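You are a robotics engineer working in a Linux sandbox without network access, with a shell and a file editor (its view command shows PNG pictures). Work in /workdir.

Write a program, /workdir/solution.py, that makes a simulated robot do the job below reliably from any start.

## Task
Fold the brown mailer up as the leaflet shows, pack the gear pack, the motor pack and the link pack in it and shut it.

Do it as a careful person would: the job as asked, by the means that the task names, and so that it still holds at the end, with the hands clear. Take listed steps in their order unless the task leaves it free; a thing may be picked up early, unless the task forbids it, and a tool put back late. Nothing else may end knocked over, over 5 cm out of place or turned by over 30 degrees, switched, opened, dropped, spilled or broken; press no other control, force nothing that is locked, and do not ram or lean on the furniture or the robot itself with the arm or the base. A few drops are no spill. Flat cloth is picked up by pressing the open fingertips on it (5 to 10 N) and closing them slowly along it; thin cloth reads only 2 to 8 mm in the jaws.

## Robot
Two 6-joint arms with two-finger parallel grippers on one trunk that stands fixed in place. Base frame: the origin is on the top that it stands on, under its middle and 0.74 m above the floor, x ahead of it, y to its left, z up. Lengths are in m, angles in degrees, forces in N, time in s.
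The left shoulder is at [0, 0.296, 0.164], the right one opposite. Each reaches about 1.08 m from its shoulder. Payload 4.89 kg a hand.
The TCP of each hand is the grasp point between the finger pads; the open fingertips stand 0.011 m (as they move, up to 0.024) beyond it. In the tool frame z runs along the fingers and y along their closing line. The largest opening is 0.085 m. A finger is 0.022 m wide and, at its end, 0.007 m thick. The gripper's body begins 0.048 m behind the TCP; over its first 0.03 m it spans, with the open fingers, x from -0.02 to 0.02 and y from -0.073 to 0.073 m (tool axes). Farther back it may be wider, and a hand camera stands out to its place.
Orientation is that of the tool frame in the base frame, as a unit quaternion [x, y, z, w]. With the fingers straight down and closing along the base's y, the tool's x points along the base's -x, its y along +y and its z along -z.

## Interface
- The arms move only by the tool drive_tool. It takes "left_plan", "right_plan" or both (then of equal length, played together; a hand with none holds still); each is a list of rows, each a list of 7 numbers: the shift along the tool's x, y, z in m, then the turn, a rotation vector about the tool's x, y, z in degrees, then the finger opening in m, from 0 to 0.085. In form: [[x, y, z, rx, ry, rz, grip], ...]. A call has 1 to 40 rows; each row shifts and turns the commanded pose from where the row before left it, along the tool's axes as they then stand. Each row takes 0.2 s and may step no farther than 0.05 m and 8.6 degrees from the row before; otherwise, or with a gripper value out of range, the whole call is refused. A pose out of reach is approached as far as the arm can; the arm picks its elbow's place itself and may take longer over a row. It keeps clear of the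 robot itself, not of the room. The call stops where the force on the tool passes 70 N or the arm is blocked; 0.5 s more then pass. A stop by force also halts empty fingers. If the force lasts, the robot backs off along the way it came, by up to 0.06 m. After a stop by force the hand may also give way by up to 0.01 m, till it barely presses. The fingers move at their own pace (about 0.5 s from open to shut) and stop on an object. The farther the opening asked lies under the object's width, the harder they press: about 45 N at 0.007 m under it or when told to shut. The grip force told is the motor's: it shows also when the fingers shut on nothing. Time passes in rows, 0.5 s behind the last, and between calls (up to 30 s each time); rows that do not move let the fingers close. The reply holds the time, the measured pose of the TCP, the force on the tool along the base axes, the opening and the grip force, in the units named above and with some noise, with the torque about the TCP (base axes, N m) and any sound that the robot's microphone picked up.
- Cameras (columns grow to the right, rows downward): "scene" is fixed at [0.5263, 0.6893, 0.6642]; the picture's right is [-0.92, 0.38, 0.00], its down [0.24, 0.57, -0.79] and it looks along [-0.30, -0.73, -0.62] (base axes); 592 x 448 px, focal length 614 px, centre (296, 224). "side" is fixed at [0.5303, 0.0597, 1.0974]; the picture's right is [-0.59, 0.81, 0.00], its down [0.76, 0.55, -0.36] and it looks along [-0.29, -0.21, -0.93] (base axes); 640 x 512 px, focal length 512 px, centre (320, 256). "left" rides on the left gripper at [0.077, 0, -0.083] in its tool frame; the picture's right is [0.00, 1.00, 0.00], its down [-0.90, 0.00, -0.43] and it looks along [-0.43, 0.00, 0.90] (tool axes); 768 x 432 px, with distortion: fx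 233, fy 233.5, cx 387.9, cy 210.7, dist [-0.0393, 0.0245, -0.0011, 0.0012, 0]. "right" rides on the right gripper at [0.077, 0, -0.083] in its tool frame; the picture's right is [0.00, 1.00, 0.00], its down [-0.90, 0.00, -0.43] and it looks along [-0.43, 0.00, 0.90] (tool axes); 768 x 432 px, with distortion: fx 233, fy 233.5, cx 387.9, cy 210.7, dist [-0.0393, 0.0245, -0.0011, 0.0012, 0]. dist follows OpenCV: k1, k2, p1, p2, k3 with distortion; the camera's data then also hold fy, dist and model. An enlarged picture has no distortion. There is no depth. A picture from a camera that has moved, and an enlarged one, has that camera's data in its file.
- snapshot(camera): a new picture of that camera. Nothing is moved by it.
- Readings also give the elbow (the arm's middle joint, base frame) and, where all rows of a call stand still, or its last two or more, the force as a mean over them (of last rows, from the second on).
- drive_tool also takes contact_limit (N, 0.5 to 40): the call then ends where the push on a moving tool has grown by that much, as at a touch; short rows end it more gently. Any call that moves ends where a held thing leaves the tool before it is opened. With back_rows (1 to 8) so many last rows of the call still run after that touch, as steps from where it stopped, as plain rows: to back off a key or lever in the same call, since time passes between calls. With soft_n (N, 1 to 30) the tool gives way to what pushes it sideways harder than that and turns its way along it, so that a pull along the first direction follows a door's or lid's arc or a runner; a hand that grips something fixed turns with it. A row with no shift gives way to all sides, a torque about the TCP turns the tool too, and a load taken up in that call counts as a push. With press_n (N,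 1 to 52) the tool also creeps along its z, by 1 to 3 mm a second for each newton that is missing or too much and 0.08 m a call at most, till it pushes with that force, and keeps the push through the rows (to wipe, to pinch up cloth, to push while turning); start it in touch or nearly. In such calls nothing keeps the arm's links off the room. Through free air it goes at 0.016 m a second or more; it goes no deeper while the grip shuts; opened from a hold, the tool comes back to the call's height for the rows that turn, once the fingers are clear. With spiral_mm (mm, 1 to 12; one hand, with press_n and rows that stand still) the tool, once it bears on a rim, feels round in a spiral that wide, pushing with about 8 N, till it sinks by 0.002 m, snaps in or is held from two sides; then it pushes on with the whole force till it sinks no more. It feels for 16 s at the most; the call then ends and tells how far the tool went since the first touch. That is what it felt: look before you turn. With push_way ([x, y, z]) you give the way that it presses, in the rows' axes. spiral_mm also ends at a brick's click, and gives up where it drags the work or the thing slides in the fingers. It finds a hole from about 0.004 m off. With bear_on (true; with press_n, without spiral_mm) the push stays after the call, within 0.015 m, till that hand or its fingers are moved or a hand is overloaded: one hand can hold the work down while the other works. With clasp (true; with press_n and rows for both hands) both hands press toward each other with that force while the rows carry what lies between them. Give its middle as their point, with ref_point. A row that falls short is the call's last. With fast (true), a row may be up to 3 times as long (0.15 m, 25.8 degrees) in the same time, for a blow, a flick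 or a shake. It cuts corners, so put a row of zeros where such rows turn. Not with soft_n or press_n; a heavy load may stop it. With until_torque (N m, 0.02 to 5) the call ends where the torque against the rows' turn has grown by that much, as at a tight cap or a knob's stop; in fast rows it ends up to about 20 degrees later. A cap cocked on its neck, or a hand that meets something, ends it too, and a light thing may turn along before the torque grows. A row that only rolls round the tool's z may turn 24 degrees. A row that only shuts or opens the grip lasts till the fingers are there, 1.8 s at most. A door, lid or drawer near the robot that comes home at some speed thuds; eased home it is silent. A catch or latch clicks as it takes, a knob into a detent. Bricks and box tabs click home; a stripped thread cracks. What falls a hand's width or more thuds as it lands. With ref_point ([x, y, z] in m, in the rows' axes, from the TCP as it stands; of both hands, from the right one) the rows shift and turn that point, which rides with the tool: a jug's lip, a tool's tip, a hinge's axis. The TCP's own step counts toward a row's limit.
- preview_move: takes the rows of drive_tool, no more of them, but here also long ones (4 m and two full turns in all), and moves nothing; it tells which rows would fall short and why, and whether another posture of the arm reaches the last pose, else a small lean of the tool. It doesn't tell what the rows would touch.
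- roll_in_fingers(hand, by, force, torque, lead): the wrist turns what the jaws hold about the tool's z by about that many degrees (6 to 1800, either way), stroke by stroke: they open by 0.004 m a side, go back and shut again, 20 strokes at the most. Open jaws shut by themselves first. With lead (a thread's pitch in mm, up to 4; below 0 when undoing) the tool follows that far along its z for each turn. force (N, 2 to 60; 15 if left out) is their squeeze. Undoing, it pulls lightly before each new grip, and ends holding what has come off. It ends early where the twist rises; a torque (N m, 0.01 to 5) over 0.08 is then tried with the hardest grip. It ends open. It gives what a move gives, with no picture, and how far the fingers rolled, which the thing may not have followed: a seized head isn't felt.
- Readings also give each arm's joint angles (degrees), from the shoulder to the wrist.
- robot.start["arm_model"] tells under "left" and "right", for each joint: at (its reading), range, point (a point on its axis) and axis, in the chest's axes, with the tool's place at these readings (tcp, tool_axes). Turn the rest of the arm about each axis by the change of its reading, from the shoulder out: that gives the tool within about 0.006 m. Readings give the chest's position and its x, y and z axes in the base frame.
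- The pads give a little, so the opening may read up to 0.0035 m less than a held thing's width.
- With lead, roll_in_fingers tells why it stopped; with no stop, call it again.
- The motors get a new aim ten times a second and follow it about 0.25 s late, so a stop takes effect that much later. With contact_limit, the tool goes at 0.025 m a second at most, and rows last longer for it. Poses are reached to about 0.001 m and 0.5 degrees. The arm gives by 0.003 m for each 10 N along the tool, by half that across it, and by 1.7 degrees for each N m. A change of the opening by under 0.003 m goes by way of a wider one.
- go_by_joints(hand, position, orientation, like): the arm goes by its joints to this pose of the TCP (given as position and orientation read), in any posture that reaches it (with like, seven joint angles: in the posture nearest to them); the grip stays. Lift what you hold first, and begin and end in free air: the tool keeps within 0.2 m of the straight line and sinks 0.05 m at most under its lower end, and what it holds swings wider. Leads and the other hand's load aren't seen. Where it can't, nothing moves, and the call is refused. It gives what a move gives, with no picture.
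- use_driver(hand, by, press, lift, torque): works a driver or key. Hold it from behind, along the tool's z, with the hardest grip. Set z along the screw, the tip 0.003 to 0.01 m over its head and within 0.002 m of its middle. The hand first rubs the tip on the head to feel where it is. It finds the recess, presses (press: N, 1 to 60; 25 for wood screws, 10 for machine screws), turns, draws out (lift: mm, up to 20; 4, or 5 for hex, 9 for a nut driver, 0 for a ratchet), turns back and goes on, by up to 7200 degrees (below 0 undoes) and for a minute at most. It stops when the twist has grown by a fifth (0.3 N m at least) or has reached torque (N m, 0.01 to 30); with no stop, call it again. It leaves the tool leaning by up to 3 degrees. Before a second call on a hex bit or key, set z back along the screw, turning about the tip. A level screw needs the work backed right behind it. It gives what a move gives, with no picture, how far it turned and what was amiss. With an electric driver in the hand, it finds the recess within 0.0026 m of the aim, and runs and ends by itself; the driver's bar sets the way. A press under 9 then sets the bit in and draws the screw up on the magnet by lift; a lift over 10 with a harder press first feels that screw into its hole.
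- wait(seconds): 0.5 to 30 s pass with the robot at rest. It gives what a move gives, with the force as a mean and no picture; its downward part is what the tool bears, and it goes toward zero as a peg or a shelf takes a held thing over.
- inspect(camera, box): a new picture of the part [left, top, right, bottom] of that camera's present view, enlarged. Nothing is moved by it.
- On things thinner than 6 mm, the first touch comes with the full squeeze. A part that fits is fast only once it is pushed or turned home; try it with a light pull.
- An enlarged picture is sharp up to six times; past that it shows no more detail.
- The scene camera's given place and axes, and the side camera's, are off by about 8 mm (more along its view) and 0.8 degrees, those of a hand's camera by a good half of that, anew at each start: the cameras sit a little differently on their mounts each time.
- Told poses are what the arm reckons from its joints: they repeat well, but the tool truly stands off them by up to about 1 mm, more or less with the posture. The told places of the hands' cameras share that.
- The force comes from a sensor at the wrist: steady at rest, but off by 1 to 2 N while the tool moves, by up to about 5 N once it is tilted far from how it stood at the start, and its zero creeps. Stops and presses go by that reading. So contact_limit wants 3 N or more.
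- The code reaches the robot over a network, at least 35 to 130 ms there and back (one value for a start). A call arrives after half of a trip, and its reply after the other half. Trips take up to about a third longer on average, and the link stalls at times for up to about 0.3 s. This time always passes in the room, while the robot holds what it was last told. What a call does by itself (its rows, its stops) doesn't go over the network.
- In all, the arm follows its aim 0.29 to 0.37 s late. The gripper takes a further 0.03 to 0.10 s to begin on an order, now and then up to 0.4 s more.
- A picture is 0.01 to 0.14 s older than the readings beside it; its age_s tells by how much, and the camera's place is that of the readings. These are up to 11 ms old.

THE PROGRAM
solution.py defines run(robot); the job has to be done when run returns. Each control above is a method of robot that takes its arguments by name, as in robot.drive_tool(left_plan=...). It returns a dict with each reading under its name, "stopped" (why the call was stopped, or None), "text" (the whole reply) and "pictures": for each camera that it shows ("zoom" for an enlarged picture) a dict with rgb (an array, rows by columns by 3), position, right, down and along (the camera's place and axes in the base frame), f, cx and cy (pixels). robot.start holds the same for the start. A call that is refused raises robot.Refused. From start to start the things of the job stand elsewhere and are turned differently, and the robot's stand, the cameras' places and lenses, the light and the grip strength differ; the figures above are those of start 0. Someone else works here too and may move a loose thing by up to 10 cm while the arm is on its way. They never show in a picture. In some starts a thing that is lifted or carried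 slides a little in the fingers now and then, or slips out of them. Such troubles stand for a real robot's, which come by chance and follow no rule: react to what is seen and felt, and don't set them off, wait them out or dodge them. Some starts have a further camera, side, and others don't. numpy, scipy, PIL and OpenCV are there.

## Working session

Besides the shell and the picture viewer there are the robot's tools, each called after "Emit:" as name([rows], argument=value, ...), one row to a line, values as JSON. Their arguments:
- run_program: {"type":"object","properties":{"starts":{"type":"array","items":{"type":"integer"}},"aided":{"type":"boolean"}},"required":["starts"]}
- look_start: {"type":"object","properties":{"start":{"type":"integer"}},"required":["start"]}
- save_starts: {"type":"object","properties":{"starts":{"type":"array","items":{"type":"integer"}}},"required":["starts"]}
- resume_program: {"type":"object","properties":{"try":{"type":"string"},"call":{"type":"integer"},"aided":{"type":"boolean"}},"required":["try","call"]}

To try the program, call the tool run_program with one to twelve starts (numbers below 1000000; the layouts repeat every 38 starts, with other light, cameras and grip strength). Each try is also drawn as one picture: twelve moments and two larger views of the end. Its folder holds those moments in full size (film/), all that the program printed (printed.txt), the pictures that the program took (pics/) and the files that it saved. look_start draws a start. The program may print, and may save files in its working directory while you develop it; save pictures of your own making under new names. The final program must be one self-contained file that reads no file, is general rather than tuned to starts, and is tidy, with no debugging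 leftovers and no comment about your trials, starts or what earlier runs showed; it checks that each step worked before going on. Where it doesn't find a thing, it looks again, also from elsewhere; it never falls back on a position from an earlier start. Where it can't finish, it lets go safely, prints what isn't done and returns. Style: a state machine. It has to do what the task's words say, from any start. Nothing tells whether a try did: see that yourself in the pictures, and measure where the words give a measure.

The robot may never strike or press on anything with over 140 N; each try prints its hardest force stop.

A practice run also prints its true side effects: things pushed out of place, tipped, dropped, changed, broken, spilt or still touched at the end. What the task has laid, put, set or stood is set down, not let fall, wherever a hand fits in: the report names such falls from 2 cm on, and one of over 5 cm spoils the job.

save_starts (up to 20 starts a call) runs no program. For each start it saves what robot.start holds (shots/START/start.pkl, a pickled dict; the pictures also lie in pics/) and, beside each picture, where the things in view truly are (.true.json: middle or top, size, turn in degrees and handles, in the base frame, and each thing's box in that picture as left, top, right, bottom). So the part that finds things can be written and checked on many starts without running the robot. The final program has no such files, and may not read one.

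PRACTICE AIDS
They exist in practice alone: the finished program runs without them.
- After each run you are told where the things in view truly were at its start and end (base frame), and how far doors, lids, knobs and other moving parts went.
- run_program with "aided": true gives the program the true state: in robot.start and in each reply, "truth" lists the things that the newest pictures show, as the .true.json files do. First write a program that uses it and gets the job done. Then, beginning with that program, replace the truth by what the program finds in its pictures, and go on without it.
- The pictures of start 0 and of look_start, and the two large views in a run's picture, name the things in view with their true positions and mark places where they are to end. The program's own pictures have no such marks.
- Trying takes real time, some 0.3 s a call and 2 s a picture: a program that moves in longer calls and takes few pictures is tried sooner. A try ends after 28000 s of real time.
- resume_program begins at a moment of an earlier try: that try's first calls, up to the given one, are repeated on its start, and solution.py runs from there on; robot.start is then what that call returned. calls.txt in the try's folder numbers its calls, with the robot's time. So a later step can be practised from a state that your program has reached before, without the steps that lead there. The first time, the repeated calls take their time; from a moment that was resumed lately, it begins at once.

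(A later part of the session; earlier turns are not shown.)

Emit:
run_program(starts=[471,484,488,490,491,493,457,459,466,467,478,485])

```text
start 471: the program ran to its end; ended at 825 s after 431 calls; force stops 0; side effects: order flap is still touched; picture: runs/056_start471/film.png
truly, at the start (base frame, m): brown mailer middle [0.279, 0.087, 0.002], turned 116.0 degrees; gear pack middle [0.1, -0.259, 0.008], turned -110.0 degrees; brown mailer inside top [0.276, 0.085, 0.003], turned 116.0 degrees; motor pack middle [0.297, 0.376, 0.009], turned 67.0 degrees; link pack middle [0.286, 0.534, 0.008], turned -144.0 degrees; brown mailer left front ear middle [0.431, 0.011, 0.002], turned to -0.0 degrees (shut 90.0, open 0.0); brown mailer left outer wall middle [0.344, -0.043, 0.002], turned to -0.0 degrees (shut 90.0, open 0.0); brown mailer left wall top middle [0.361, -0.078, 0.002], turned to 0.0 degrees (shut 90.0, open 0.0); brown mailer front wall middle [0.372, 0.133, 0.002], turned to 0.0 degrees (shut 90.0, open 0.0); brown mailer left inner wall middle [0.379, -0.114, 0.002], turned to 0.0 degrees (shut 90.0, open 0.0); brown mailer left back ear middle [0.248, -0.079, 0.002], turned to 0.0 degrees (shut 90.0, open 0.0); brown mailer back wall middle [0.187, 0.041, 0.002], turned to -0.0 degrees (shut 90.0, open 0.0); brown mailer right front ear middle [0.311, 0.253, 0.002], turned to -0.0 degrees (shut 90.0, open 0.0); brown mailer right outer wall middle [0.215, 0.217, 0.002], turned to -0.0 degrees (shut 90.0, open 0.0); brown mailer left lid wing middle [0.151, -0.115, 0.002], turned to 0.0 degrees (shut 90.0, open 0.0); brown mailer lid middle [0.096, -0.003, 0.002], turned to -0.0 degrees (shut 90.0, open 0.0)
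truly, at the end (base frame, m): brown mailer middle [0.36, 0.001, 0.002], turned -96.0 degrees; gear pack middle [0.356, -0.052, 0.011], turned 173.0 degrees; brown mailer inside top [0.364, 0.001, 0.003], turned -96.0 degrees; motor pack middle [0.365, 0.057, 0.012], turned -8.0 degrees; link pack middle [0.358, 0.004, 0.011], turned 175.0 degrees; brown mailer tuck flap middle [0.345, 0.003, 0.196], turned to 65.8 degrees (shut 90.0, open 0.0); brown mailer lid middle [0.401, -0.003, 0.135], turned to 20.6 degrees (shut 90.0, open 0.0); brown mailer right lid wing middle [0.366, -0.094, 0.125], turned to 95.6 degrees (shut 90.0, open 0.0); brown mailer left lid wing middle [0.386, 0.096, 0.125], turned to 91.4 degrees (shut 90.0, open 0.0); brown mailer right wall top middle [0.349, -0.103, 0.074], turned to 91.2 degrees (shut 90.0, open 0.0); brown mailer left wall top middle [0.371, 0.106, 0.074], turned to 93.6 degrees (shut 90.0, open 0.0); brown mailer front wall middle [0.295, 0.008, 0.038], turned to 90.9 degrees (shut 90.0, open 0.0); brown mailer back wall middle [0.426, -0.005, 0.038], turned to 91.1 degrees (shut 90.0, open 0.0); brown mailer right inner wall middle [0.35, -0.099, 0.038], turned to 88.3 degrees (shut 90.0, open 0.0); brown mailer left inner wall middle [0.371, 0.102, 0.038], turned to 85.8 degrees (shut 90.0, open 0.0); brown mailer left front ear middle [0.336, 0.11, 0.036], turned to 89.6 degrees (shut 90.0, open 0.0)
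truly, parts that move: brown mailer left front ear turns from 90 (shut) to 0 (open) degrees: -0 at the start, -77.6 to 149.6 on the way, 89.6 at the end; brown mailer left outer wall turns from 90 (shut) to 0 (open) degrees: -0 at the start, -0.1 to 90.4 on the way, 89.7 at the end; brown mailer left wall top turns from 90 (shut) to 0 (open) degrees: 0 at the start, 0 to 98.4 on the way, 93.6 at the end; brown mailer front wall turns from 90 (shut) to 0 (open) degrees: 0 at the start, 0 to 161.2 on the way, 90.9 at the end; brown mailer left inner wall turns from 90 (shut) to 0 (open) degrees: 0 at the start, -0.4 to 109.5 on the way, 85.8 at the end; brown mailer left back ear turns from 90 (shut) to 0 (open) degrees: 0 at the start, -78.5 to 148.7 on the way, 89.6 at the end; brown mailer back wall turns from 90 (shut) to 0 (open) degrees: -0 at the start, -0.3 to 161.5 on the way, 91.1 at the end; brown mailer right front ear turns from 90 (shut) to 0 (open) degrees: -0 at the start, -77.6 to 151.4 on the way, 89.6 at the end
Trouble with packing the gear pack: the fingers did not close on the gear pack
Trouble with folding the right wing in: a crease stands at only 73 degrees
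Trouble with tucking the lid in: the right hand fell short of its aim
Trouble with tucking the lid in: the right hand fell short of its aim
Trouble with tucking the lid in: the right hand fell short of its aim
Trouble with tucking the lid in: the right hand fell short of its aim
Trouble with tucking the lid in: the right hand fell short of its aim
Trouble with tucking the lid in: the right hand fell short of its aim
Not done: tucking the lid in

start 484: the program ran to its end; ended at 636 s after 315 calls; force stops 0; side effects: none; picture: runs/056_start484/film.png
truly, at the start (base frame, m): brown mailer middle [0.317, -0.052, 0.002], turned 95.0 degrees; gear pack middle [0.238, -0.429, 0.008], turned 64.0 degrees; brown mailer inside top [0.313, -0.053, 0.003], turned 95.0 degrees; motor pack middle [0.075, 0.229, 0.009], turned -67.0 degrees; link pack middle [0.277, 0.267, 0.008], turned 107.0 degrees; brown mailer right front ear middle [0.407, 0.091, 0.002], turned to -0.0 degrees (shut 90.0, open 0.0); brown mailer left front ear middle [0.43, -0.178, 0.002], turned to -0.0 degrees (shut 90.0, open 0.0); brown mailer right inner wall middle [0.298, 0.171, 0.002], turned to 0.0 degrees (shut 90.0, open 0.0); brown mailer right wall top middle [0.301, 0.132, 0.002], turned to 0.0 degrees (shut 90.0, open 0.0); brown mailer right outer wall middle [0.305, 0.092, 0.002], turned to -0.0 degrees (shut 90.0, open 0.0); brown mailer front wall middle [0.42, -0.044, 0.002], turned to 0.0 degrees (shut 90.0, open 0.0); brown mailer left inner wall middle [0.337, -0.276, 0.002], turned to 0.0 degrees (shut 90.0, open 0.0); brown mailer left wall top middle [0.333, -0.237, 0.002], turned to 0.0 degrees (shut 90.0, open 0.0)
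truly, at the end (base frame, m): brown mailer middle [0.325, -0.002, 0.002], turned -90.0 degrees; gear pack middle [0.328, -0.054, 0.011], turned 180.0 degrees; brown mailer inside top [0.329, -0.002, 0.003], turned -90.0 degrees; motor pack middle [0.329, 0.055, 0.012], turned -1.0 degrees; link pack middle [0.328, 0.002, 0.011], turned -180.0 degrees; brown mailer right wall top middle [0.326, -0.107, 0.074], turned to 91.0 degrees (shut 90.0, open 0.0); brown mailer left wall top middle [0.325, 0.103, 0.074], turned to 93.9 degrees (shut 90.0, open 0.0); brown mailer right lid wing middle [0.328, -0.098, 0.046], turned to 91.5 degrees (shut 90.0, open 0.0); brown mailer right outer wall middle [0.326, -0.11, 0.038], turned to 89.6 degrees (shut 90.0, open 0.0); brown mailer right front ear middle [0.29, -0.107, 0.036], turned to 89.6 degrees (shut 90.0, open 0.0); brown mailer left lid wing middle [0.327, 0.094, 0.046], turned to 92.3 degrees (shut 90.0, open 0.0); brown mailer right inner wall middle [0.326, -0.103, 0.038], turned to 88.4 degrees (shut 90.0, open 0.0); brown mailer left outer wall middle [0.325, 0.107, 0.038], turned to 89.6 degrees (shut 90.0, open 0.0); brown mailer left front ear middle [0.289, 0.103, 0.036], turned to 89.6 degrees (shut 90.0, open 0.0); brown mailer left inner wall middle [0.325, 0.1, 0.038], turned to 85.6 degrees (shut 90.0, open 0.0); brown mailer right back ear middle [0.363, -0.107, 0.037], turned to 89.6 degrees (shut 90.0, open 0.0)
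truly, parts that move: brown mailer right front ear turns from 90 (shut) to 0 (open) degrees: -0 at the start, -75.8 to 150.7 on the way, 89.6 at the end; brown mailer left front ear turns from 90 (shut) to 0 (open) degrees: -0 at the start, -75.8 to 151.1 on the way, 89.6 at the end; brown mailer right inner wall turns from 90 (shut) to 0 (open) degrees: 0 at the start, -0.5 to 120.7 on the way, 88.4 at the end; brown mailer right wall top turns from 90 (shut) to 0 (open) degrees: 0 at the start, 0 to 92 on the way, 91 at the end; brown mailer right outer wall turns from 90 (shut) to 0 (open) degrees: -0 at the start, -0.1 to 90.4 on the way, 89.6 at the end; brown mailer front wall turns from 90 (shut) to 0 (open) degrees: 0 at the start, 0 to 160.7 on the way, 90.9 at the end; brown mailer left inner wall turns from 90 (shut) to 0 (open) degrees: 0 at the start, -0.9 to 110.3 on the way, 85.6 at the end; brown mailer left wall top turns from 90 (shut) to 0 (open) degrees: 0 at the start, 0 to 94.7 on the way, 93.9 at the end
The mailer is folded, packed and shut.

start 488: the program ran to its end; ended at 655 s after 336 calls; force stops 0; side effects: none; picture: runs/056_start488/film.png
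truly, at the start (base frame, m): brown mailer middle [0.31, 0.023, 0.002], turned 84.0 degrees; gear pack middle [0.245, -0.377, 0.008], turned -107.0 degrees; brown mailer inside top [0.306, 0.024, 0.003], turned 84.0 degrees; motor pack middle [0.26, 0.385, 0.009], turned -122.0 degrees; link pack middle [0.156, 0.295, 0.008], turned 139.0 degrees; brown mailer left front ear middle [0.398, -0.121, 0.002], turned to -0.0 degrees (shut 90.0, open 0.0); brown mailer right inner wall middle [0.332, 0.246, 0.002], turned to 0.0 degrees (shut 90.0, open 0.0); brown mailer right front ear middle [0.425, 0.148, 0.002], turned to -0.0 degrees (shut 90.0, open 0.0); brown mailer front wall middle [0.413, 0.013, 0.002], turned to 0.0 degrees (shut 90.0, open 0.0); brown mailer right wall top middle [0.329, 0.207, 0.002], turned to 0.0 degrees (shut 90.0, open 0.0); brown mailer right outer wall middle [0.325, 0.167, 0.002], turned to -0.0 degrees (shut 90.0, open 0.0); brown mailer left outer wall middle [0.296, -0.121, 0.002], turned to 0.0 degrees (shut 90.0, open 0.0); brown mailer left wall top middle [0.292, -0.161, 0.002], turned to 0.0 degrees (shut 90.0, open 0.0); brown mailer left inner wall middle [0.288, -0.2, 0.002], turned to 0.0 degrees (shut 90.0, open 0.0); brown mailer right back ear middle [0.222, 0.168, 0.002], turned to 0.0 degrees (shut 90.0, open 0.0)
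truly, at the end (base frame, m): brown mailer middle [0.324, -0.002, 0.002], turned -90.0 degrees; gear pack middle [0.327, -0.054, 0.011], turned -1.0 degrees; brown mailer inside top [0.328, -0.002, 0.003], turned -90.0 degrees; motor pack middle [0.327, 0.057, 0.012], turned 0.0 degrees; link pack middle [0.329, 0.001, 0.011], turned -179.0 degrees; brown mailer right wall top middle [0.324, -0.107, 0.075], turned to 84.4 degrees (shut 90.0, open 0.0); brown mailer left wall top middle [0.324, 0.103, 0.074], turned to 91.1 degrees (shut 90.0, open 0.0); brown mailer right lid wing middle [0.326, -0.097, 0.046], turned to 92.8 degrees (shut 90.0, open 0.0); brown mailer left lid wing middle [0.326, 0.095, 0.046], turned to 91.1 degrees (shut 90.0, open 0.0); brown mailer right outer wall middle [0.324, -0.11, 0.038], turned to 89.7 degrees (shut 90.0, open 0.0); brown mailer right front ear middle [0.288, -0.107, 0.036], turned to 89.6 degrees (shut 90.0, open 0.0); brown mailer left outer wall middle [0.324, 0.107, 0.038], turned to 89.6 degrees (shut 90.0, open 0.0); brown mailer left front ear middle [0.288, 0.103, 0.036], turned to 89.6 degrees (shut 90.0, open 0.0); brown mailer right inner wall middle [0.324, -0.103, 0.039], turned to 95.0 degrees (shut 90.0, open 0.0); brown mailer left inner wall middle [0.324, 0.1, 0.038], turned to 88.4 degrees (shut 90.0, open 0.0); brown mailer right back ear middle [0.361, -0.107, 0.037], turned to 89.6 degrees (shut 90.0, open 0.0)
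truly, parts that move: brown mailer left front ear turns from 90 (shut) to 0 (open) degrees: -0 at the start, -75.7 to 150.8 on the way, 89.6 at the end; brown mailer right inner wall turns from 90 (shut) to 0 (open) degrees: 0 at the start, -0.9 to 116.6 on the way, 95 at the end; brown mailer right front ear turns from 90 (shut) to 0 (open) degrees: -0 at the start, -75.7 to 151.7 on the way, 89.6 at the end; brown mailer front wall turns from 90 (shut) to 0 (open) degrees: 0 at the start, 0 to 160.6 on the way, 90.8 at the end; brown mailer right wall top turns from 90 (shut) to 0 (open) degrees: 0 at the start, 0 to 84.9 on the way, 84.4 at the end; brown mailer right outer wall turns from 90 (shut) to 0 (open) degrees: -0 at the start, -0.1 to 90.4 on the way, 89.7 at the end; brown mailer left outer wall turns from 90 (shut) to 0 (open) degrees: 0 at the start, -0.1 to 90.4 on the way, 89.6 at the end; brown mailer left wall top turns from 90 (shut) to 0 (open) degrees: 0 at the start, 0 to 91.3 on the way, 91.1 at the end
Trouble with packing the gear pack: the fingers did not close on the gear pack
The mailer is folded, packed and shut.

start 490: the program ran to its end; ended at 641 s after 329 calls; force stops 0; side effects: none; picture: runs/056_start490/film.png
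truly, at the start (base frame, m): brown mailer middle [0.26, -0.001, 0.002], turned 99.0 degrees; gear pack middle [0.228, -0.367, 0.008], turned 108.0 degrees; brown mailer inside top [0.256, -0.002, 0.003], turned 99.0 degrees; motor pack middle [0.28, 0.397, 0.009], turned -139.0 degrees; link pack middle [0.035, 0.277, 0.008], turned -103.0 degrees; brown mailer left front ear middle [0.382, -0.118, 0.002], turned to -0.0 degrees (shut 90.0, open 0.0); brown mailer front wall middle [0.361, 0.016, 0.002], turned to 0.0 degrees (shut 90.0, open 0.0); brown mailer right front ear middle [0.338, 0.149, 0.002], turned to -0.0 degrees (shut 90.0, open 0.0); brown mailer left outer wall middle [0.283, -0.144, 0.002], turned to 0.0 degrees (shut 90.0, open 0.0); brown mailer left wall top middle [0.289, -0.183, 0.002], turned to 0.0 degrees (shut 90.0, open 0.0); brown mailer left inner wall middle [0.296, -0.222, 0.002], turned to 0.0 degrees (shut 90.0, open 0.0)
truly, at the end (base frame, m): brown mailer middle [0.327, 0.002, 0.002], turned -87.0 degrees; gear pack middle [0.333, -0.05, 0.011], turned -177.0 degrees; brown mailer inside top [0.331, 0.003, 0.003], turned -87.0 degrees; motor pack middle [0.327, 0.061, 0.012], turned 3.0 degrees; link pack middle [0.332, 0.005, 0.011], turned 3.0 degrees; brown mailer left wall top middle [0.322, 0.108, 0.074], turned to 92.4 degrees (shut 90.0, open 0.0); brown mailer right wall top middle [0.333, -0.103, 0.075], turned to 89.5 degrees (shut 90.0, open 0.0); brown mailer left lid wing middle [0.324, 0.099, 0.047], turned to 91.5 degrees (shut 90.0, open 0.0); brown mailer right lid wing middle [0.334, -0.094, 0.047], turned to 91.0 degrees (shut 90.0, open 0.0); brown mailer left outer wall middle [0.322, 0.111, 0.038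], turned to 89.6 degrees (shut 90.0, open 0.0); brown mailer right front ear middle [0.297, -0.104, 0.036], turned to 89.6 degrees (shut 90.0, open 0.0); brown mailer right outer wall middle [0.333, -0.106, 0.038], turned to 89.6 degrees (shut 90.0, open 0.0); brown mailer left front ear middle [0.286, 0.106, 0.036], turned to 89.6 degrees (shut 90.0, open 0.0); brown mailer left inner wall middle [0.322, 0.104, 0.038], turned to 87.0 degrees (shut 90.0, open 0.0); brown mailer right inner wall middle [0.332, -0.099, 0.039], turned to 89.9 degrees (shut 90.0, open 0.0); brown mailer left back ear middle [0.359, 0.109, 0.037], turned to 89.6 degrees (shut 90.0, open 0.0)
truly, parts that move: brown mailer left front ear turns from 90 (shut) to 0 (open) degrees: -0 at the start, -76.7 to 149.5 on the way, 89.6 at the end; brown mailer front wall turns from 90 (shut) to 0 (open) degrees: 0 at the start, 0 to 160.9 on the way, 90.9 at the end; brown mailer right front ear turns from 90 (shut) to 0 (open) degrees: -0 at the start, -76.7 to 150.7 on the way, 89.6 at the end; brown mailer left outer wall turns from 90 (shut) to 0 (open) degrees: 0 at the start, -0.1 to 90.4 on the way, 89.6 at the end; brown mailer left wall top turns from 90 (shut) to 0 (open) degrees: 0 at the start, 0 to 92.9 on the way, 92.4 at the end; brown mailer left inner wall turns from 90 (shut) to 0 (open) degrees: 0 at the start, -0.9 to 109.4 on the way, 87 at the end; brown mailer right wall top turns from 90 (shut) to 0 (open) degrees: 0 at the start, 0 to 90.4 on the way, 89.5 at the end; brown mailer right inner wall turns from 90 (shut) to 0 (open) degrees: 0 at the start, -0.9 to 120.1 on the way, 89.9 at the end
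Trouble with packing the motor pack: the fingers did not close on the motor pack
The mailer is folded, packed and shut.

start 491: the program ran to its end; ended at 651 s after 319 calls; force stops 0; side effects: none; picture: runs/056_start491/film.png
truly, at the start (base frame, m): brown mailer middle [0.307, -0.095, 0.002], turned 83.0 degrees; gear pack middle [0.283, -0.442, 0.008], turned 39.0 degrees; brown mailer inside top [0.303, -0.095, 0.003], turned 83.0 degrees; motor pack middle [0.191, 0.168, 0.009], turned 121.0 degrees; link pack middle [0.11, 0.293, 0.008], turned 146.0 degrees; brown mailer left front ear middle [0.391, -0.242, 0.002], turned to -0.0 degrees (shut 90.0, open 0.0); brown mailer right front ear middle [0.425, 0.026, 0.002], turned to -0.0 degrees (shut 90.0, open 0.0); brown mailer left wall top middle [0.283, -0.279, 0.002], turned to 0.0 degrees (shut 90.0, open 0.0); brown mailer left inner wall middle [0.278, -0.318, 0.002], turned to 0.0 degrees (shut 90.0, open 0.0); brown mailer front wall middle [0.409, -0.108, 0.002], turned to 0.0 degrees (shut 90.0, open 0.0); brown mailer left outer wall middle [0.288, -0.239, 0.002], turned to 0.0 degrees (shut 90.0, open 0.0); brown mailer right inner wall middle [0.336, 0.127, 0.002], turned to 0.0 degrees (shut 90.0, open 0.0); brown mailer right wall top middle [0.331, 0.088, 0.002], turned to 0.0 degrees (shut 90.0, open 0.0); brown mailer right outer wall middle [0.325, 0.048, 0.002], turned to -0.0 degrees (shut 90.0, open 0.0); brown mailer left back ear middle [0.189, -0.216, 0.002], turned to 0.0 degrees (shut 90.0, open 0.0)
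truly, at the end (base frame, m): brown mailer middle [0.33, 0.001, 0.002], turned -89.0 degrees; gear pack middle [0.336, -0.059, 0.011], turned 1.0 degrees; brown mailer inside top [0.334, 0.001, 0.003], turned -89.0 degrees; motor pack middle [0.335, 0.061, 0.012], turned -179.0 degrees; link pack middle [0.334, 0.004, 0.011], turned -179.0 degrees; brown mailer left wall top middle [0.328, 0.106, 0.074], turned to 91.6 degrees (shut 90.0, open 0.0); brown mailer right wall top middle [0.332, -0.104, 0.075], turned to 88.2 degrees (shut 90.0, open 0.0); brown mailer left lid wing middle [0.33, 0.097, 0.047], turned to 92.6 degrees (shut 90.0, open 0.0); brown mailer right lid wing middle [0.334, -0.095, 0.047], turned to 91.5 degrees (shut 90.0, open 0.0); brown mailer left outer wall middle [0.328, 0.11, 0.038], turned to 89.6 degrees (shut 90.0, open 0.0); brown mailer right front ear middle [0.297, -0.105, 0.036], turned to 89.6 degrees (shut 90.0, open 0.0); brown mailer left front ear middle [0.292, 0.106, 0.036], turned to 89.6 degrees (shut 90.0, open 0.0); brown mailer right outer wall middle [0.332, -0.107, 0.038], turned to 89.6 degrees (shut 90.0, open 0.0); brown mailer left inner wall middle [0.328, 0.103, 0.038], turned to 87.8 degrees (shut 90.0, open 0.0); brown mailer right inner wall middle [0.332, -0.1, 0.039], turned to 91.3 degrees (shut 90.0, open 0.0); brown mailer left back ear middle [0.365, 0.107, 0.037], turned to 89.6 degrees (shut 90.0, open 0.0)
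truly, parts that move: brown mailer left front ear turns from 90 (shut) to 0 (open) degrees: -0 at the start, -76.4 to 150.1 on the way, 89.6 at the end; brown mailer right front ear turns from 90 (shut) to 0 (open) degrees: -0 at the start, -76.4 to 149.3 on the way, 89.6 at the end; brown mailer left wall top turns from 90 (shut) to 0 (open) degrees: 0 at the start, 0 to 92.7 on the way, 91.6 at the end; brown mailer left inner wall turns from 90 (shut) to 0 (open) degrees: 0 at the start, -0.4 to 110.8 on the way, 87.8 at the end; brown mailer front wall turns from 90 (shut) to 0 (open) degrees: 0 at the start, 0 to 160.9 on the way, 90.9 at the end; brown mailer left outer wall turns from 90 (shut) to 0 (open) degrees: 0 at the start, -0.1 to 90.4 on the way, 89.6 at the end; brown mailer right inner wall turns from 90 (shut) to 0 (open) degrees: 0 at the start, -0.6 to 120.2 on the way, 91.3 at the end; brown mailer right wall top turns from 90 (shut) to 0 (open) degrees: 0 at the start, 0 to 89.4 on the way, 88.2 at the end
Trouble with packing the gear pack: stopped in row 5 (right hand): the held thing left the tool; the commanded pose is now the measured one
The mailer is folded, packed and shut.

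start 493: the program ran to its end; ended at 776 s after 408 calls; force stops 1, the hardest at 70 N; side effects: none; picture: runs/056_start493/film.png
truly, at the start (base frame, m): brown mailer middle [0.269, -0.055, 0.002], turned 112.0 degrees; gear pack middle [0.346, -0.368, 0.008], turned -153.0 degrees; brown mailer inside top [0.265, -0.056, 0.003], turned 112.0 degrees; motor pack middle [0.378, 0.231, 0.009], turned -83.0 degrees; link pack middle [0.223, 0.289, 0.008], turned 119.0 degrees; brown mailer left front ear middle [0.414, -0.142, 0.002], turned to -0.0 degrees (shut 90.0, open 0.0); brown mailer left inner wall middle [0.353, -0.263, 0.002], turned to 0.0 degrees (shut 90.0, open 0.0); brown mailer left wall top middle [0.338, -0.226, 0.002], turned to 0.0 degrees (shut 90.0, open 0.0); brown mailer left outer wall middle [0.323, -0.189, 0.002], turned to 0.0 degrees (shut 90.0, open 0.0); brown mailer front wall middle [0.364, -0.016, 0.002], turned to 0.0 degrees (shut 90.0, open 0.0); brown mailer right front ear middle [0.312, 0.109, 0.002], turned to -0.0 degrees (shut 90.0, open 0.0); brown mailer left back ear middle [0.225, -0.218, 0.002], turned to 0.0 degrees (shut 90.0, open 0.0)
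truly, at the end (base frame, m): brown mailer middle [0.323, -0.004, 0.002], turned -88.0 degrees; gear pack middle [0.331, -0.058, 0.011], turned -177.0 degrees; brown mailer inside top [0.327, -0.004, 0.003], turned -88.0 degrees; motor pack middle [0.326, 0.053, 0.012], turned -177.0 degrees; link pack middle [0.329, -0.002, 0.011], turned -177.0 degrees; brown mailer right wall top middle [0.327, -0.11, 0.074], turned to 91.9 degrees (shut 90.0, open 0.0); brown mailer left wall top middle [0.318, 0.101, 0.074], turned to 94.2 degrees (shut 90.0, open 0.0); brown mailer right lid wing middle [0.326, -0.101, 0.047], turned to 90.6 degrees (shut 90.0, open 0.0); brown mailer left lid wing middle [0.318, 0.092, 0.047], turned to 92.0 degrees (shut 90.0, open 0.0); brown mailer right front ear middle [0.29, -0.111, 0.037], turned to 89.6 degrees (shut 90.0, open 0.0); brown mailer right outer wall middle [0.327, -0.113, 0.038], turned to 89.6 degrees (shut 90.0, open 0.0); brown mailer left outer wall middle [0.318, 0.104, 0.038], turned to 89.7 degrees (shut 90.0, open 0.0); brown mailer right inner wall middle [0.327, -0.106, 0.038], turned to 87.5 degrees (shut 90.0, open 0.0); brown mailer left front ear middle [0.282, 0.099, 0.037], turned to 89.6 degrees (shut 90.0, open 0.0); brown mailer left inner wall middle [0.319, 0.097, 0.038], turned to 85.3 degrees (shut 90.0, open 0.0); brown mailer left back ear middle [0.354, 0.102, 0.036], turned to 89.6 degrees (shut 90.0, open 0.0)
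truly, parts that move: brown mailer left front ear turns from 90 (shut) to 0 (open) degrees: -0 at the start, -75.8 to 151.3 on the way, 89.6 at the end; brown mailer left inner wall turns from 90 (shut) to 0 (open) degrees: 0 at the start, -0.1 to 108.9 on the way, 85.3 at the end; brown mailer left wall top turns from 90 (shut) to 0 (open) degrees: 0 at the start, 0 to 98 on the way, 94.2 at the end; brown mailer left outer wall turns from 90 (shut) to 0 (open) degrees: 0 at the start, -0.1 to 90.4 on the way, 89.7 at the end; brown mailer front wall turns from 90 (shut) to 0 (open) degrees: 0 at the start, 0 to 160.7 on the way, 89.2 at the end; brown mailer right front ear turns from 90 (shut) to 0 (open) degrees: -0 at the start, -75.8 to 150.5 on the way, 89.6 at the end; brown mailer left back ear turns from 90 (shut) to 0 (open) degrees: 0 at the start, -78.2 to 147.5 on the way, 89.6 at the end; brown mailer right wall top turns from 90 (shut) to 0 (open) degrees: 0 at the start, 0 to 93.1 on the way, 91.9 at the end
Trouble with raising the right side wall: a crease stands at only 0 degrees
Trouble with packing the gear pack: stopped in row 1 (right hand): the force on the tool passed its limit at 70 N (the readings are from after the stop); the commanded pose is now the measured one
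Trouble with packing the motor pack: the fingers did not close on the motor pack
The mailer is folded, packed and shut.

start 457: the program ran to its end; ended at 621 s after 315 calls; force stops 0; side effects: none; picture: runs/056_start457/film.png
truly, at the start (base frame, m): brown mailer middle [0.306, -0.048, 0.002], turned 79.0 degrees; gear pack middle [0.344, -0.431, 0.008], turned -16.0 degrees; brown mailer inside top [0.302, -0.047, 0.003], turned 79.0 degrees; motor pack middle [0.181, 0.238, 0.009], turned 149.0 degrees; link pack middle [0.2, 0.352, 0.008], turned 171.0 degrees; brown mailer right inner wall middle [0.35, 0.172, 0.002], turned to 0.0 degrees (shut 90.0, open 0.0); brown mailer right front ear middle [0.432, 0.065, 0.002], turned to -0.0 degrees (shut 90.0, open 0.0); brown mailer right wall top middle [0.342, 0.134, 0.002], turned to 0.0 degrees (shut 90.0, open 0.0); brown mailer left front ear middle [0.379, -0.2, 0.002], turned to -0.0 degrees (shut 90.0, open 0.0); brown mailer front wall middle [0.406, -0.068, 0.002], turned to 0.0 degrees (shut 90.0, open 0.0); brown mailer right outer wall middle [0.334, 0.095, 0.002], turned to -0.0 degrees (shut 90.0, open 0.0); brown mailer left outer wall middle [0.277, -0.19, 0.002], turned to 0.0 degrees (shut 90.0, open 0.0); brown mailer right back ear middle [0.232, 0.105, 0.002], turned to 0.0 degrees (shut 90.0, open 0.0); brown mailer left wall top middle [0.269, -0.229, 0.002], turned to 0.0 degrees (shut 90.0, open 0.0); brown mailer left inner wall middle [0.262, -0.267, 0.002], turned to 0.0 degrees (shut 90.0, open 0.0)
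truly, at the end (base frame, m): brown mailer middle [0.319, 0.001, 0.002], turned -89.0 degrees; gear pack middle [0.324, -0.052, 0.011], turned 1.0 degrees; brown mailer inside top [0.323, 0.001, 0.003], turned -89.0 degrees; motor pack middle [0.32, 0.059, 0.012], turned -179.0 degrees; link pack middle [0.322, 0.006, 0.011], turned -179.0 degrees; brown mailer left wall top middle [0.316, 0.106, 0.074], turned to 92.1 degrees (shut 90.0, open 0.0); brown mailer right wall top middle [0.322, -0.105, 0.075], turned to 89.8 degrees (shut 90.0, open 0.0); brown mailer left lid wing middle [0.317, 0.097, 0.046], turned to 91.2 degrees (shut 90.0, open 0.0); brown mailer right lid wing middle [0.321, -0.095, 0.046], turned to 92.6 degrees (shut 90.0, open 0.0); brown mailer left outer wall middle [0.316, 0.109, 0.038], turned to 89.6 degrees (shut 90.0, open 0.0); brown mailer right front ear middle [0.285, -0.105, 0.037], turned to 89.6 degrees (shut 90.0, open 0.0); brown mailer left front ear middle [0.28, 0.105, 0.037], turned to 89.6 degrees (shut 90.0, open 0.0); brown mailer right outer wall middle [0.322, -0.108, 0.038], turned to 89.6 degrees (shut 90.0, open 0.0); brown mailer left inner wall middle [0.316, 0.102, 0.038], turned to 87.3 degrees (shut 90.0, open 0.0); brown mailer right inner wall middle [0.322, -0.101, 0.039], turned to 89.7 degrees (shut 90.0, open 0.0); brown mailer left back ear middle [0.352, 0.107, 0.036], turned to 89.6 degrees (shut 90.0, open 0.0)
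truly, parts that move: brown mailer right inner wall turns from 90 (shut) to 0 (open) degrees: 0 at the start, -0.3 to 120 on the way, 89.7 at the end; brown mailer right front ear turns from 90 (shut) to 0 (open) degrees: -0 at the start, -76.1 to 150.4 on the way, 89.6 at the end; brown mailer right wall top turns from 90 (shut) to 0 (open) degrees: 0 at the start, -0.1 to 90 on the way, 89.8 at the end; brown mailer left front ear turns from 90 (shut) to 0 (open) degrees: -0 at the start, -76.1 to 151.8 on the way, 89.6 at the end; brown mailer front wall turns from 90 (shut) to 0 (open) degrees: 0 at the start, 0 to 160.8 on the way, 89.5 at the end; brown mailer right outer wall turns from 90 (shut) to 0 (open) degrees: -0 at the start, -0.1 to 90.4 on the way, 89.6 at the end; brown mailer left outer wall turns from 90 (shut) to 0 (open) degrees: 0 at the start, -0.1 to 90.4 on the way, 89.6 at the end; brown mailer right back ear turns from 90 (shut) to 0 (open) degrees: 0 at the start, -77.5 to 149.6 on the way, 89.6 at the end
The mailer is folded, packed and shut.

start 459: the program ran to its end; ended at 618 s after 335 calls; force stops 0; side effects: none; picture: runs/056_start459/film.png
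truly, at the start (base frame, m): brown mailer middle [0.23, -0.068, 0.002], turned 83.0 degrees; gear pack middle [0.27, -0.52, 0.008], turned 146.0 degrees; brown mailer inside top [0.226, -0.067, 0.003], turned 83.0 degrees; motor pack middle [0.301, 0.298, 0.009], turned 148.0 degrees; link pack middle [0.035, 0.201, 0.008], turned -28.0 degrees; brown mailer right front ear middle [0.348, 0.054, 0.002], turned to -0.0 degrees (shut 90.0, open 0.0); brown mailer front wall middle [0.332, -0.08, 0.002], turned to 0.0 degrees (shut 90.0, open 0.0); brown mailer left front ear middle [0.315, -0.214, 0.002], turned to -0.0 degrees (shut 90.0, open 0.0); brown mailer right inner wall middle [0.257, 0.155, 0.002], turned to 0.0 degrees (shut 90.0, open 0.0); brown mailer right wall top middle [0.253, 0.116, 0.002], turned to 0.0 degrees (shut 90.0, open 0.0)
truly, at the end (base frame, m): brown mailer middle [0.332, 0.0, 0.002], turned -91.0 degrees; gear pack middle [0.333, -0.053, 0.011], turned 178.0 degrees; brown mailer inside top [0.336, 0.0, 0.003], turned -91.0 degrees; motor pack middle [0.342, 0.058, 0.012], turned -2.0 degrees; link pack middle [0.337, 0.003, 0.011], turned -2.0 degrees; brown mailer left wall top middle [0.335, 0.106, 0.074], turned to 94.1 degrees (shut 90.0, open 0.0); brown mailer right wall top middle [0.33, -0.105, 0.074], turned to 93.1 degrees (shut 90.0, open 0.0); brown mailer left lid wing middle [0.334, 0.096, 0.046], turned to 92.5 degrees (shut 90.0, open 0.0); brown mailer right lid wing middle [0.33, -0.096, 0.046], turned to 91.2 degrees (shut 90.0, open 0.0); brown mailer left front ear middle [0.298, 0.106, 0.037], turned to 89.6 degrees (shut 90.0, open 0.0); brown mailer left outer wall middle [0.335, 0.109, 0.038], turned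 to 89.7 degrees (shut 90.0, open 0.0); brown mailer right outer wall middle [0.329, -0.108, 0.038], turned to 89.6 degrees (shut 90.0, open 0.0); brown mailer right front ear middle [0.293, -0.104, 0.037], turned to 89.6 degrees (shut 90.0, open 0.0); brown mailer left inner wall middle [0.335, 0.102, 0.038], turned to 85.3 degrees (shut 90.0, open 0.0); brown mailer right inner wall middle [0.33, -0.101, 0.038], turned to 86.3 degrees (shut 90.0, open 0.0); brown mailer right back ear middle [0.365, -0.106, 0.036], turned to 89.6 degrees (shut 90.0, open 0.0)
truly, parts that move: brown mailer right front ear turns from 90 (shut) to 0 (open) degrees: -0 at the start, -76.9 to 149.4 on the way, 89.6 at the end; brown mailer front wall turns from 90 (shut) to 0 (open) degrees: 0 at the start, 0 to 161 on the way, 89.3 at the end; brown mailer left front ear turns from 90 (shut) to 0 (open) degrees: -0 at the start, -76.9 to 150.2 on the way, 89.6 at the end; brown mailer right inner wall turns from 90 (shut) to 0 (open) degrees: 0 at the start, -0.9 to 120.1 on the way, 86.3 at the end; brown mailer right wall top turns from 90 (shut) to 0 (open) degrees: 0 at the start, 0 to 94.7 on the way, 93.1 at the end; brown mailer left outer wall turns from 90 (shut) to 0 (open) degrees: 0 at the start, -0.1 to 90.3 on the way, 89.7 at the end; brown mailer left wall top turns from 90 (shut) to 0 (open) degrees: 0 at the start, 0 to 97.1 on the way, 94.1 at the end; brown mailer left inner wall turns from 90 (shut) to 0 (open) degrees: 0 at the start, -0.8 to 109.5 on the way, 85.3 at the end
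Trouble with packing the motor pack: the fingers did not close on the motor pack
The mailer is folded, packed and shut.

start 466: the program ran to its end; ended at 652 s after 318 calls; force stops 0; side effects: none; picture: runs/056_start466/film.png
truly, at the start (base frame, m): brown mailer middle [0.306, -0.012, 0.002], turned 106.0 degrees; gear pack middle [0.273, -0.391, 0.008], turned 79.0 degrees; brown mailer inside top [0.303, -0.013, 0.003], turned 106.0 degrees; motor pack middle [0.407, 0.303, 0.009], turned -172.0 degrees; link pack middle [0.095, 0.156, 0.008], turned -160.0 degrees; brown mailer right front ear middle [0.367, 0.146, 0.002], turned to -0.0 degrees (shut 90.0, open 0.0); brown mailer front wall middle [0.405, 0.016, 0.002], turned to 0.0 degrees (shut 90.0, open 0.0); brown mailer left front ear middle [0.441, -0.114, 0.002], turned to -0.0 degrees (shut 90.0, open 0.0); brown mailer left inner wall middle [0.368, -0.227, 0.002], turned to 0.0 degrees (shut 90.0, open 0.0); brown mailer right wall top middle [0.256, 0.166, 0.002], turned to 0.0 degrees (shut 90.0, open 0.0); brown mailer right inner wall middle [0.245, 0.204, 0.002], turned to 0.0 degrees (shut 90.0, open 0.0); brown mailer right outer wall middle [0.267, 0.128, 0.002], turned to -0.0 degrees (shut 90.0, open 0.0); brown mailer left wall top middle [0.357, -0.189, 0.002], turned to 0.0 degrees (shut 90.0, open 0.0); brown mailer left outer wall middle [0.346, -0.151, 0.002], turned to 0.0 degrees (shut 90.0, open 0.0)
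truly, at the end (base frame, m): brown mailer middle [0.328, 0.001, 0.002], turned -88.0 degrees; gear pack middle [0.335, -0.052, 0.011], turned 2.0 degrees; brown mailer inside top [0.332, 0.001, 0.003], turned -88.0 degrees; motor pack middle [0.328, 0.06, 0.012], turned -178.0 degrees; link pack middle [0.332, 0.004, 0.011], turned 2.0 degrees; brown mailer left wall top middle [0.324, 0.106, 0.074], turned to 91.4 degrees (shut 90.0, open 0.0); brown mailer right wall top middle [0.332, -0.104, 0.075], turned to 83.1 degrees (shut 90.0, open 0.0); brown mailer left lid wing middle [0.325, 0.097, 0.047], turned to 92.2 degrees (shut 90.0, open 0.0); brown mailer right lid wing middle [0.333, -0.095, 0.046], turned to 92.3 degrees (shut 90.0, open 0.0); brown mailer left outer wall middle [0.323, 0.11, 0.038], turned to 89.6 degrees (shut 90.0, open 0.0); brown mailer right front ear middle [0.296, -0.105, 0.036], turned to 89.6 degrees (shut 90.0, open 0.0); brown mailer left front ear middle [0.288, 0.105, 0.036], turned to 89.6 degrees (shut 90.0, open 0.0); brown mailer right outer wall middle [0.332, -0.107, 0.038], turned to 89.7 degrees (shut 90.0, open 0.0); brown mailer left inner wall middle [0.324, 0.103, 0.038], turned to 88.0 degrees (shut 90.0, open 0.0); brown mailer right inner wall middle [0.332, -0.1, 0.039], turned to 96.3 degrees (shut 90.0, open 0.0); brown mailer left back ear middle [0.36, 0.108, 0.037], turned to 89.6 degrees (shut 90.0, open 0.0)
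truly, parts that move: brown mailer right front ear turns from 90 (shut) to 0 (open) degrees: -0 at the start, -76.5 to 149.4 on the way, 89.6 at the end; brown mailer front wall turns from 90 (shut) to 0 (open) degrees: 0 at the start, 0 to 160.9 on the way, 90.7 at the end; brown mailer left front ear turns from 90 (shut) to 0 (open) degrees: -0 at the start, -76.5 to 150.6 on the way, 89.6 at the end; brown mailer left inner wall turns from 90 (shut) to 0 (open) degrees: 0 at the start, -0.8 to 109.6 on the way, 88 at the end; brown mailer right wall top turns from 90 (shut) to 0 (open) degrees: 0 at the start, 0 to 84.3 on the way, 83.1 at the end; brown mailer right inner wall turns from 90 (shut) to 0 (open) degrees: 0 at the start, -0.8 to 120.1 on the way, 96.3 at the end; brown mailer right outer wall turns from 90 (shut) to 0 (open) degrees: -0 at the start, -0.1 to 90.4 on the way, 89.7 at the end; brown mailer left wall top turns from 90 (shut) to 0 (open) degrees: 0 at the start, 0 to 91.8 on the way, 91.4 at the end
The mailer is folded, packed and shut.

start 467: the program ran to its end; ended at 620 s after 313 calls; force stops 0; side effects: none; picture: runs/056_start467/film.png
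truly, at the start (base frame, m): brown mailer middle [0.274, -0.119, 0.002], turned 101.0 degrees; gear pack middle [0.326, -0.445, 0.008], turned -100.0 degrees; brown mailer inside top [0.27, -0.12, 0.003], turned 101.0 degrees; motor pack middle [0.366, 0.257, 0.009], turned 160.0 degrees; link pack middle [0.164, 0.245, 0.008], turned -108.0 degrees; brown mailer left front ear middle [0.401, -0.231, 0.002], turned to -0.0 degrees (shut 90.0, open 0.0); brown mailer right front ear middle [0.347, 0.034, 0.002], turned to -0.0 degrees (shut 90.0, open 0.0); brown mailer left wall top middle [0.311, -0.3, 0.002], turned to 0.0 degrees (shut 90.0, open 0.0); brown mailer left inner wall middle [0.319, -0.338, 0.002], turned to 0.0 degrees (shut 90.0, open 0.0); brown mailer left outer wall middle [0.303, -0.261, 0.002], turned to 0.0 degrees (shut 90.0, open 0.0); brown mailer front wall middle [0.375, -0.098, 0.002], turned to 0.0 degrees (shut 90.0, open 0.0); brown mailer right inner wall middle [0.229, 0.101, 0.002], turned to 0.0 degrees (shut 90.0, open 0.0); brown mailer right wall top middle [0.237, 0.062, 0.002], turned to 0.0 degrees (shut 90.0, open 0.0); brown mailer left back ear middle [0.201, -0.271, 0.002], turned to 0.0 degrees (shut 90.0, open 0.0); brown mailer right outer wall middle [0.245, 0.023, 0.002], turned to -0.0 degrees (shut 90.0, open 0.0); brown mailer back wall middle [0.173, -0.139, 0.002], turned to -0.0 degrees (shut 90.0, open 0.0)
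truly, at the end (base frame, m): brown mailer middle [0.335, -0.001, 0.002], turned -87.0 degrees; gear pack middle [0.344, -0.055, 0.011], turned 3.0 degrees; brown mailer inside top [0.339, -0.001, 0.003], turned -87.0 degrees; motor pack middle [0.336, 0.057, 0.012], turned -178.0 degrees; link pack middle [0.338, 0.002, 0.011], turned 3.0 degrees; brown mailer left wall top middle [0.33, 0.104, 0.074], turned to 94.0 degrees (shut 90.0, open 0.0); brown mailer right wall top middle [0.341, -0.106, 0.074], turned to 93.1 degrees (shut 90.0, open 0.0); brown mailer left lid wing middle [0.331, 0.094, 0.047], turned to 93.1 degrees (shut 90.0, open 0.0); brown mailer right lid wing middle [0.341, -0.097, 0.047], turned to 91.5 degrees (shut 90.0, open 0.0); brown mailer right front ear middle [0.305, -0.108, 0.037], turned to 89.6 degrees (shut 90.0, open 0.0); brown mailer left outer wall middle [0.33, 0.107, 0.038], turned to 89.7 degrees (shut 90.0, open 0.0); brown mailer right outer wall middle [0.341, -0.11, 0.038], turned to 89.6 degrees (shut 90.0, open 0.0); brown mailer left front ear middle [0.293, 0.102, 0.037], turned to 89.6 degrees (shut 90.0, open 0.0); brown mailer left inner wall middle [0.33, 0.1, 0.038], turned to 85.5 degrees (shut 90.0, open 0.0); brown mailer right inner wall middle [0.341, -0.102, 0.038], turned to 86.3 degrees (shut 90.0, open 0.0); brown mailer left back ear middle [0.366, 0.106, 0.036], turned to 89.6 degrees (shut 90.0, open 0.0)
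truly, parts that move: brown mailer left front ear turns from 90 (shut) to 0 (open) degrees: -0 at the start, -76.7 to 149.6 on the way, 89.6 at the end; brown mailer right front ear turns from 90 (shut) to 0 (open) degrees: -0 at the start, -76.7 to 148.6 on the way, 89.6 at the end; brown mailer left wall top turns from 90 (shut) to 0 (open) degrees: 0 at the start, 0 to 98.2 on the way, 94 at the end; brown mailer left inner wall turns from 90 (shut) to 0 (open) degrees: 0 at the start, -0.9 to 109.4 on the way, 85.5 at the end; brown mailer left outer wall turns from 90 (shut) to 0 (open) degrees: 0 at the start, -0.1 to 90.4 on the way, 89.7 at the end; brown mailer front wall turns from 90 (shut) to 0 (open) degrees: 0 at the start, 0 to 160.9 on the way, 89.7 at the end; brown mailer right inner wall turns from 90 (shut) to 0 (open) degrees: 0 at the start, -0.5 to 118.6 on the way, 86.3 at the end; brown mailer right wall top turns from 90 (shut) to 0 (open) degrees: 0 at the start, 0 to 94.6 on the way, 93.1 at the end
The mailer is folded, packed and shut.

start 478: the program ran to its end; ended at 685 s after 351 calls; force stops 0; side effects: none; picture: runs/056_start478/film.png
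truly, at the start (base frame, m): brown mailer middle [0.266, 0.051, 0.002], turned 103.0 degrees; gear pack middle [0.278, -0.314, 0.008], turned 86.0 degrees; brown mailer inside top [0.262, 0.05, 0.003], turned 103.0 degrees; motor pack middle [0.339, 0.41, 0.009], turned 13.0 degrees; link pack middle [0.19, 0.406, 0.008], turned -94.0 degrees; brown mailer left front ear middle [0.396, -0.057, 0.002], turned to -0.0 degrees (shut 90.0, open 0.0); brown mailer front wall middle [0.366, 0.075, 0.002], turned to 0.0 degrees (shut 90.0, open 0.0); brown mailer left outer wall middle [0.299, -0.09, 0.002], turned to 0.0 degrees (shut 90.0, open 0.0); brown mailer left wall top middle [0.309, -0.129, 0.002], turned to 0.0 degrees (shut 90.0, open 0.0); brown mailer right front ear middle [0.334, 0.206, 0.002], turned to -0.0 degrees (shut 90.0, open 0.0); brown mailer left inner wall middle [0.318, -0.167, 0.002], turned to 0.0 degrees (shut 90.0, open 0.0); brown mailer right outer wall middle [0.232, 0.192, 0.002], turned to -0.0 degrees (shut 90.0, open 0.0); brown mailer left back ear middle [0.198, -0.104, 0.002], turned to 0.0 degrees (shut 90.0, open 0.0); brown mailer back wall middle [0.166, 0.027, 0.002], turned to -0.0 degrees (shut 90.0, open 0.0)
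truly, at the end (base frame, m): brown mailer middle [0.329, 0.003, 0.002], turned -90.0 degrees; gear pack middle [0.332, -0.049, 0.011], turned -180.0 degrees; brown mailer inside top [0.333, 0.003, 0.003], turned -90.0 degrees; motor pack middle [0.331, 0.061, 0.012], turned -179.0 degrees; link pack middle [0.334, 0.005, 0.011], turned -179.0 degrees; brown mailer left wall top middle [0.329, 0.108, 0.075], turned to 90.3 degrees (shut 90.0, open 0.0); brown mailer right wall top middle [0.329, -0.102, 0.075], turned to 87.3 degrees (shut 90.0, open 0.0); brown mailer left lid wing middle [0.331, 0.099, 0.046], turned to 92.5 degrees (shut 90.0, open 0.0); brown mailer right lid wing middle [0.331, -0.093, 0.046], turned to 91.4 degrees (shut 90.0, open 0.0); brown mailer left outer wall middle [0.329, 0.112, 0.038], turned to 89.6 degrees (shut 90.0, open 0.0); brown mailer right outer wall middle [0.329, -0.105, 0.038], turned to 89.6 degrees (shut 90.0, open 0.0); brown mailer left front ear middle [0.293, 0.108, 0.036], turned to 89.6 degrees (shut 90.0, open 0.0); brown mailer right front ear middle [0.293, -0.102, 0.036], turned to 89.6 degrees (shut 90.0, open 0.0); brown mailer right inner wall middle [0.329, -0.098, 0.039], turned to 92.1 degrees (shut 90.0, open 0.0); brown mailer left inner wall middle [0.329, 0.105, 0.039], turned to 89.1 degrees (shut 90.0, open 0.0); brown mailer left back ear middle [0.365, 0.108, 0.037], turned to 89.6 degrees (shut 90.0, open 0.0)
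truly, parts that move: brown mailer left front ear turns from 90 (shut) to 0 (open) degrees: -0 at the start, -76.3 to 150.6 on the way, 89.6 at the end; brown mailer front wall turns from 90 (shut) to 0 (open) degrees: 0 at the start, 0 to 160.8 on the way, 90.9 at the end; brown mailer left outer wall turns from 90 (shut) to 0 (open) degrees: 0 at the start, -0.1 to 90.3 on the way, 89.6 at the end; brown mailer left wall top turns from 90 (shut) to 0 (open) degrees: 0 at the start, 0 to 91.4 on the way, 90.3 at the end; brown mailer right front ear turns from 90 (shut) to 0 (open) degrees: -0 at the start, -76.3 to 149 on the way, 89.6 at the end; brown mailer left inner wall turns from 90 (shut) to 0 (open) degrees: 0 at the start, -0.9 to 110.3 on the way, 89.1 at the end; brown mailer right outer wall turns from 90 (shut) to 0 (open) degrees: -0 at the start, -0.1 to 90.4 on the way, 89.6 at the end; brown mailer left back ear turns from 90 (shut) to 0 (open) degrees: 0 at the start, -78.4 to 147.4 on the way, 89.6 at the end
Trouble with packing the gear pack: stopped in row 12 (right hand): the held thing left the tool; the commanded pose is now the measured one
The mailer is folded, packed and shut.

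start 485: the program ran to its end; ended at 674 s after 347 calls; force stops 0; side effects: none; picture: runs/056_start485/film.png
truly, at the start (base frame, m): brown mailer middle [0.262, 0.0, 0.002], turned 113.0 degrees; gear pack middle [0.088, -0.297, 0.008], turned 78.0 degrees; brown mailer inside top [0.258, -0.002, 0.003], turned 113.0 degrees; motor pack middle [0.314, 0.307, 0.009], turned 9.0 degrees; link pack middle [0.215, 0.377, 0.008], turned 108.0 degrees; brown mailer left front ear middle [0.409, -0.084, 0.002], turned to -0.0 degrees (shut 90.0, open 0.0); brown mailer front wall middle [0.356, 0.041, 0.002], turned to 0.0 degrees (shut 90.0, open 0.0); brown mailer left outer wall middle [0.319, -0.133, 0.002], turned to 0.0 degrees (shut 90.0, open 0.0); brown mailer left wall top middle [0.335, -0.17, 0.002], turned to 0.0 degrees (shut 90.0, open 0.0); brown mailer left inner wall middle [0.351, -0.206, 0.002], turned to 0.0 degrees (shut 90.0, open 0.0)
truly, at the end (base frame, m): brown mailer middle [0.33, 0.003, 0.002], turned -91.0 degrees; gear pack middle [0.328, -0.049, 0.011], turned 178.0 degrees; brown mailer inside top [0.334, 0.003, 0.003], turned -91.0 degrees; motor pack middle [0.333, 0.06, 0.012], turned -3.0 degrees; link pack middle [0.333, 0.007, 0.011], turned 178.0 degrees; brown mailer left wall top middle [0.333, 0.108, 0.074], turned to 92.5 degrees (shut 90.0, open 0.0); brown mailer right wall top middle [0.328, -0.102, 0.075], turned to 88.1 degrees (shut 90.0, open 0.0); brown mailer left lid wing middle [0.335, 0.1, 0.046], turned to 90.5 degrees (shut 90.0, open 0.0); brown mailer right lid wing middle [0.33, -0.093, 0.046], turned to 92.9 degrees (shut 90.0, open 0.0); brown mailer left front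 ear middle [0.297, 0.109, 0.036], turned to 89.6 degrees (shut 90.0, open 0.0); brown mailer left outer wall middle [0.333, 0.112, 0.038], turned to 89.6 degrees (shut 90.0, open 0.0); brown mailer right outer wall middle [0.328, -0.105, 0.038], turned to 89.6 degrees (shut 90.0, open 0.0); brown mailer left inner wall middle [0.333, 0.104, 0.038], turned to 86.9 degrees (shut 90.0, open 0.0); brown mailer right front ear middle [0.292, -0.101, 0.036], turned to 89.6 degrees (shut 90.0, open 0.0); brown mailer right inner wall middle [0.328, -0.098, 0.039], turned to 91.3 degrees (shut 90.0, open 0.0); brown mailer right back ear middle [0.365, -0.103, 0.037], turned to 89.6 degrees (shut 90.0, open 0.0)
truly, parts that move: brown mailer left front ear turns from 90 (shut) to 0 (open) degrees: -0 at the start, -76.7 to 150.5 on the way, 89.6 at the end; brown mailer front wall turns from 90 (shut) to 0 (open) degrees: 0 at the start, 0 to 160.9 on the way, 90.9 at the end; brown mailer left outer wall turns from 90 (shut) to 0 (open) degrees: 0 at the start, -0.1 to 90.3 on the way, 89.6 at the end; brown mailer left wall top turns from 90 (shut) to 0 (open) degrees: 0 at the start, 0 to 93 on the way, 92.5 at the end; brown mailer left inner wall turns from 90 (shut) to 0 (open) degrees: 0 at the start, -0.6 to 109.7 on the way, 86.9 at the end; brown mailer right front ear turns from 90 (shut) to 0 (open) degrees: -0 at the start, -76.7 to 150.6 on the way, 89.6 at the end; brown mailer left back ear turns from 90 (shut) to 0 (open) degrees: 0 at the start, -77.1 to 147.5 on the way, 89.6 at the end; brown mailer right outer wall turns from 90 (shut) to 0 (open) degrees: -0 at the start, -0.1 to 90.4 on the way, 89.6 at the end
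Trouble with packing the motor pack: stopped in row 21 (left hand): the held thing left the tool; the commanded pose is now the measured one
The mailer is folded, packed and shut.
```

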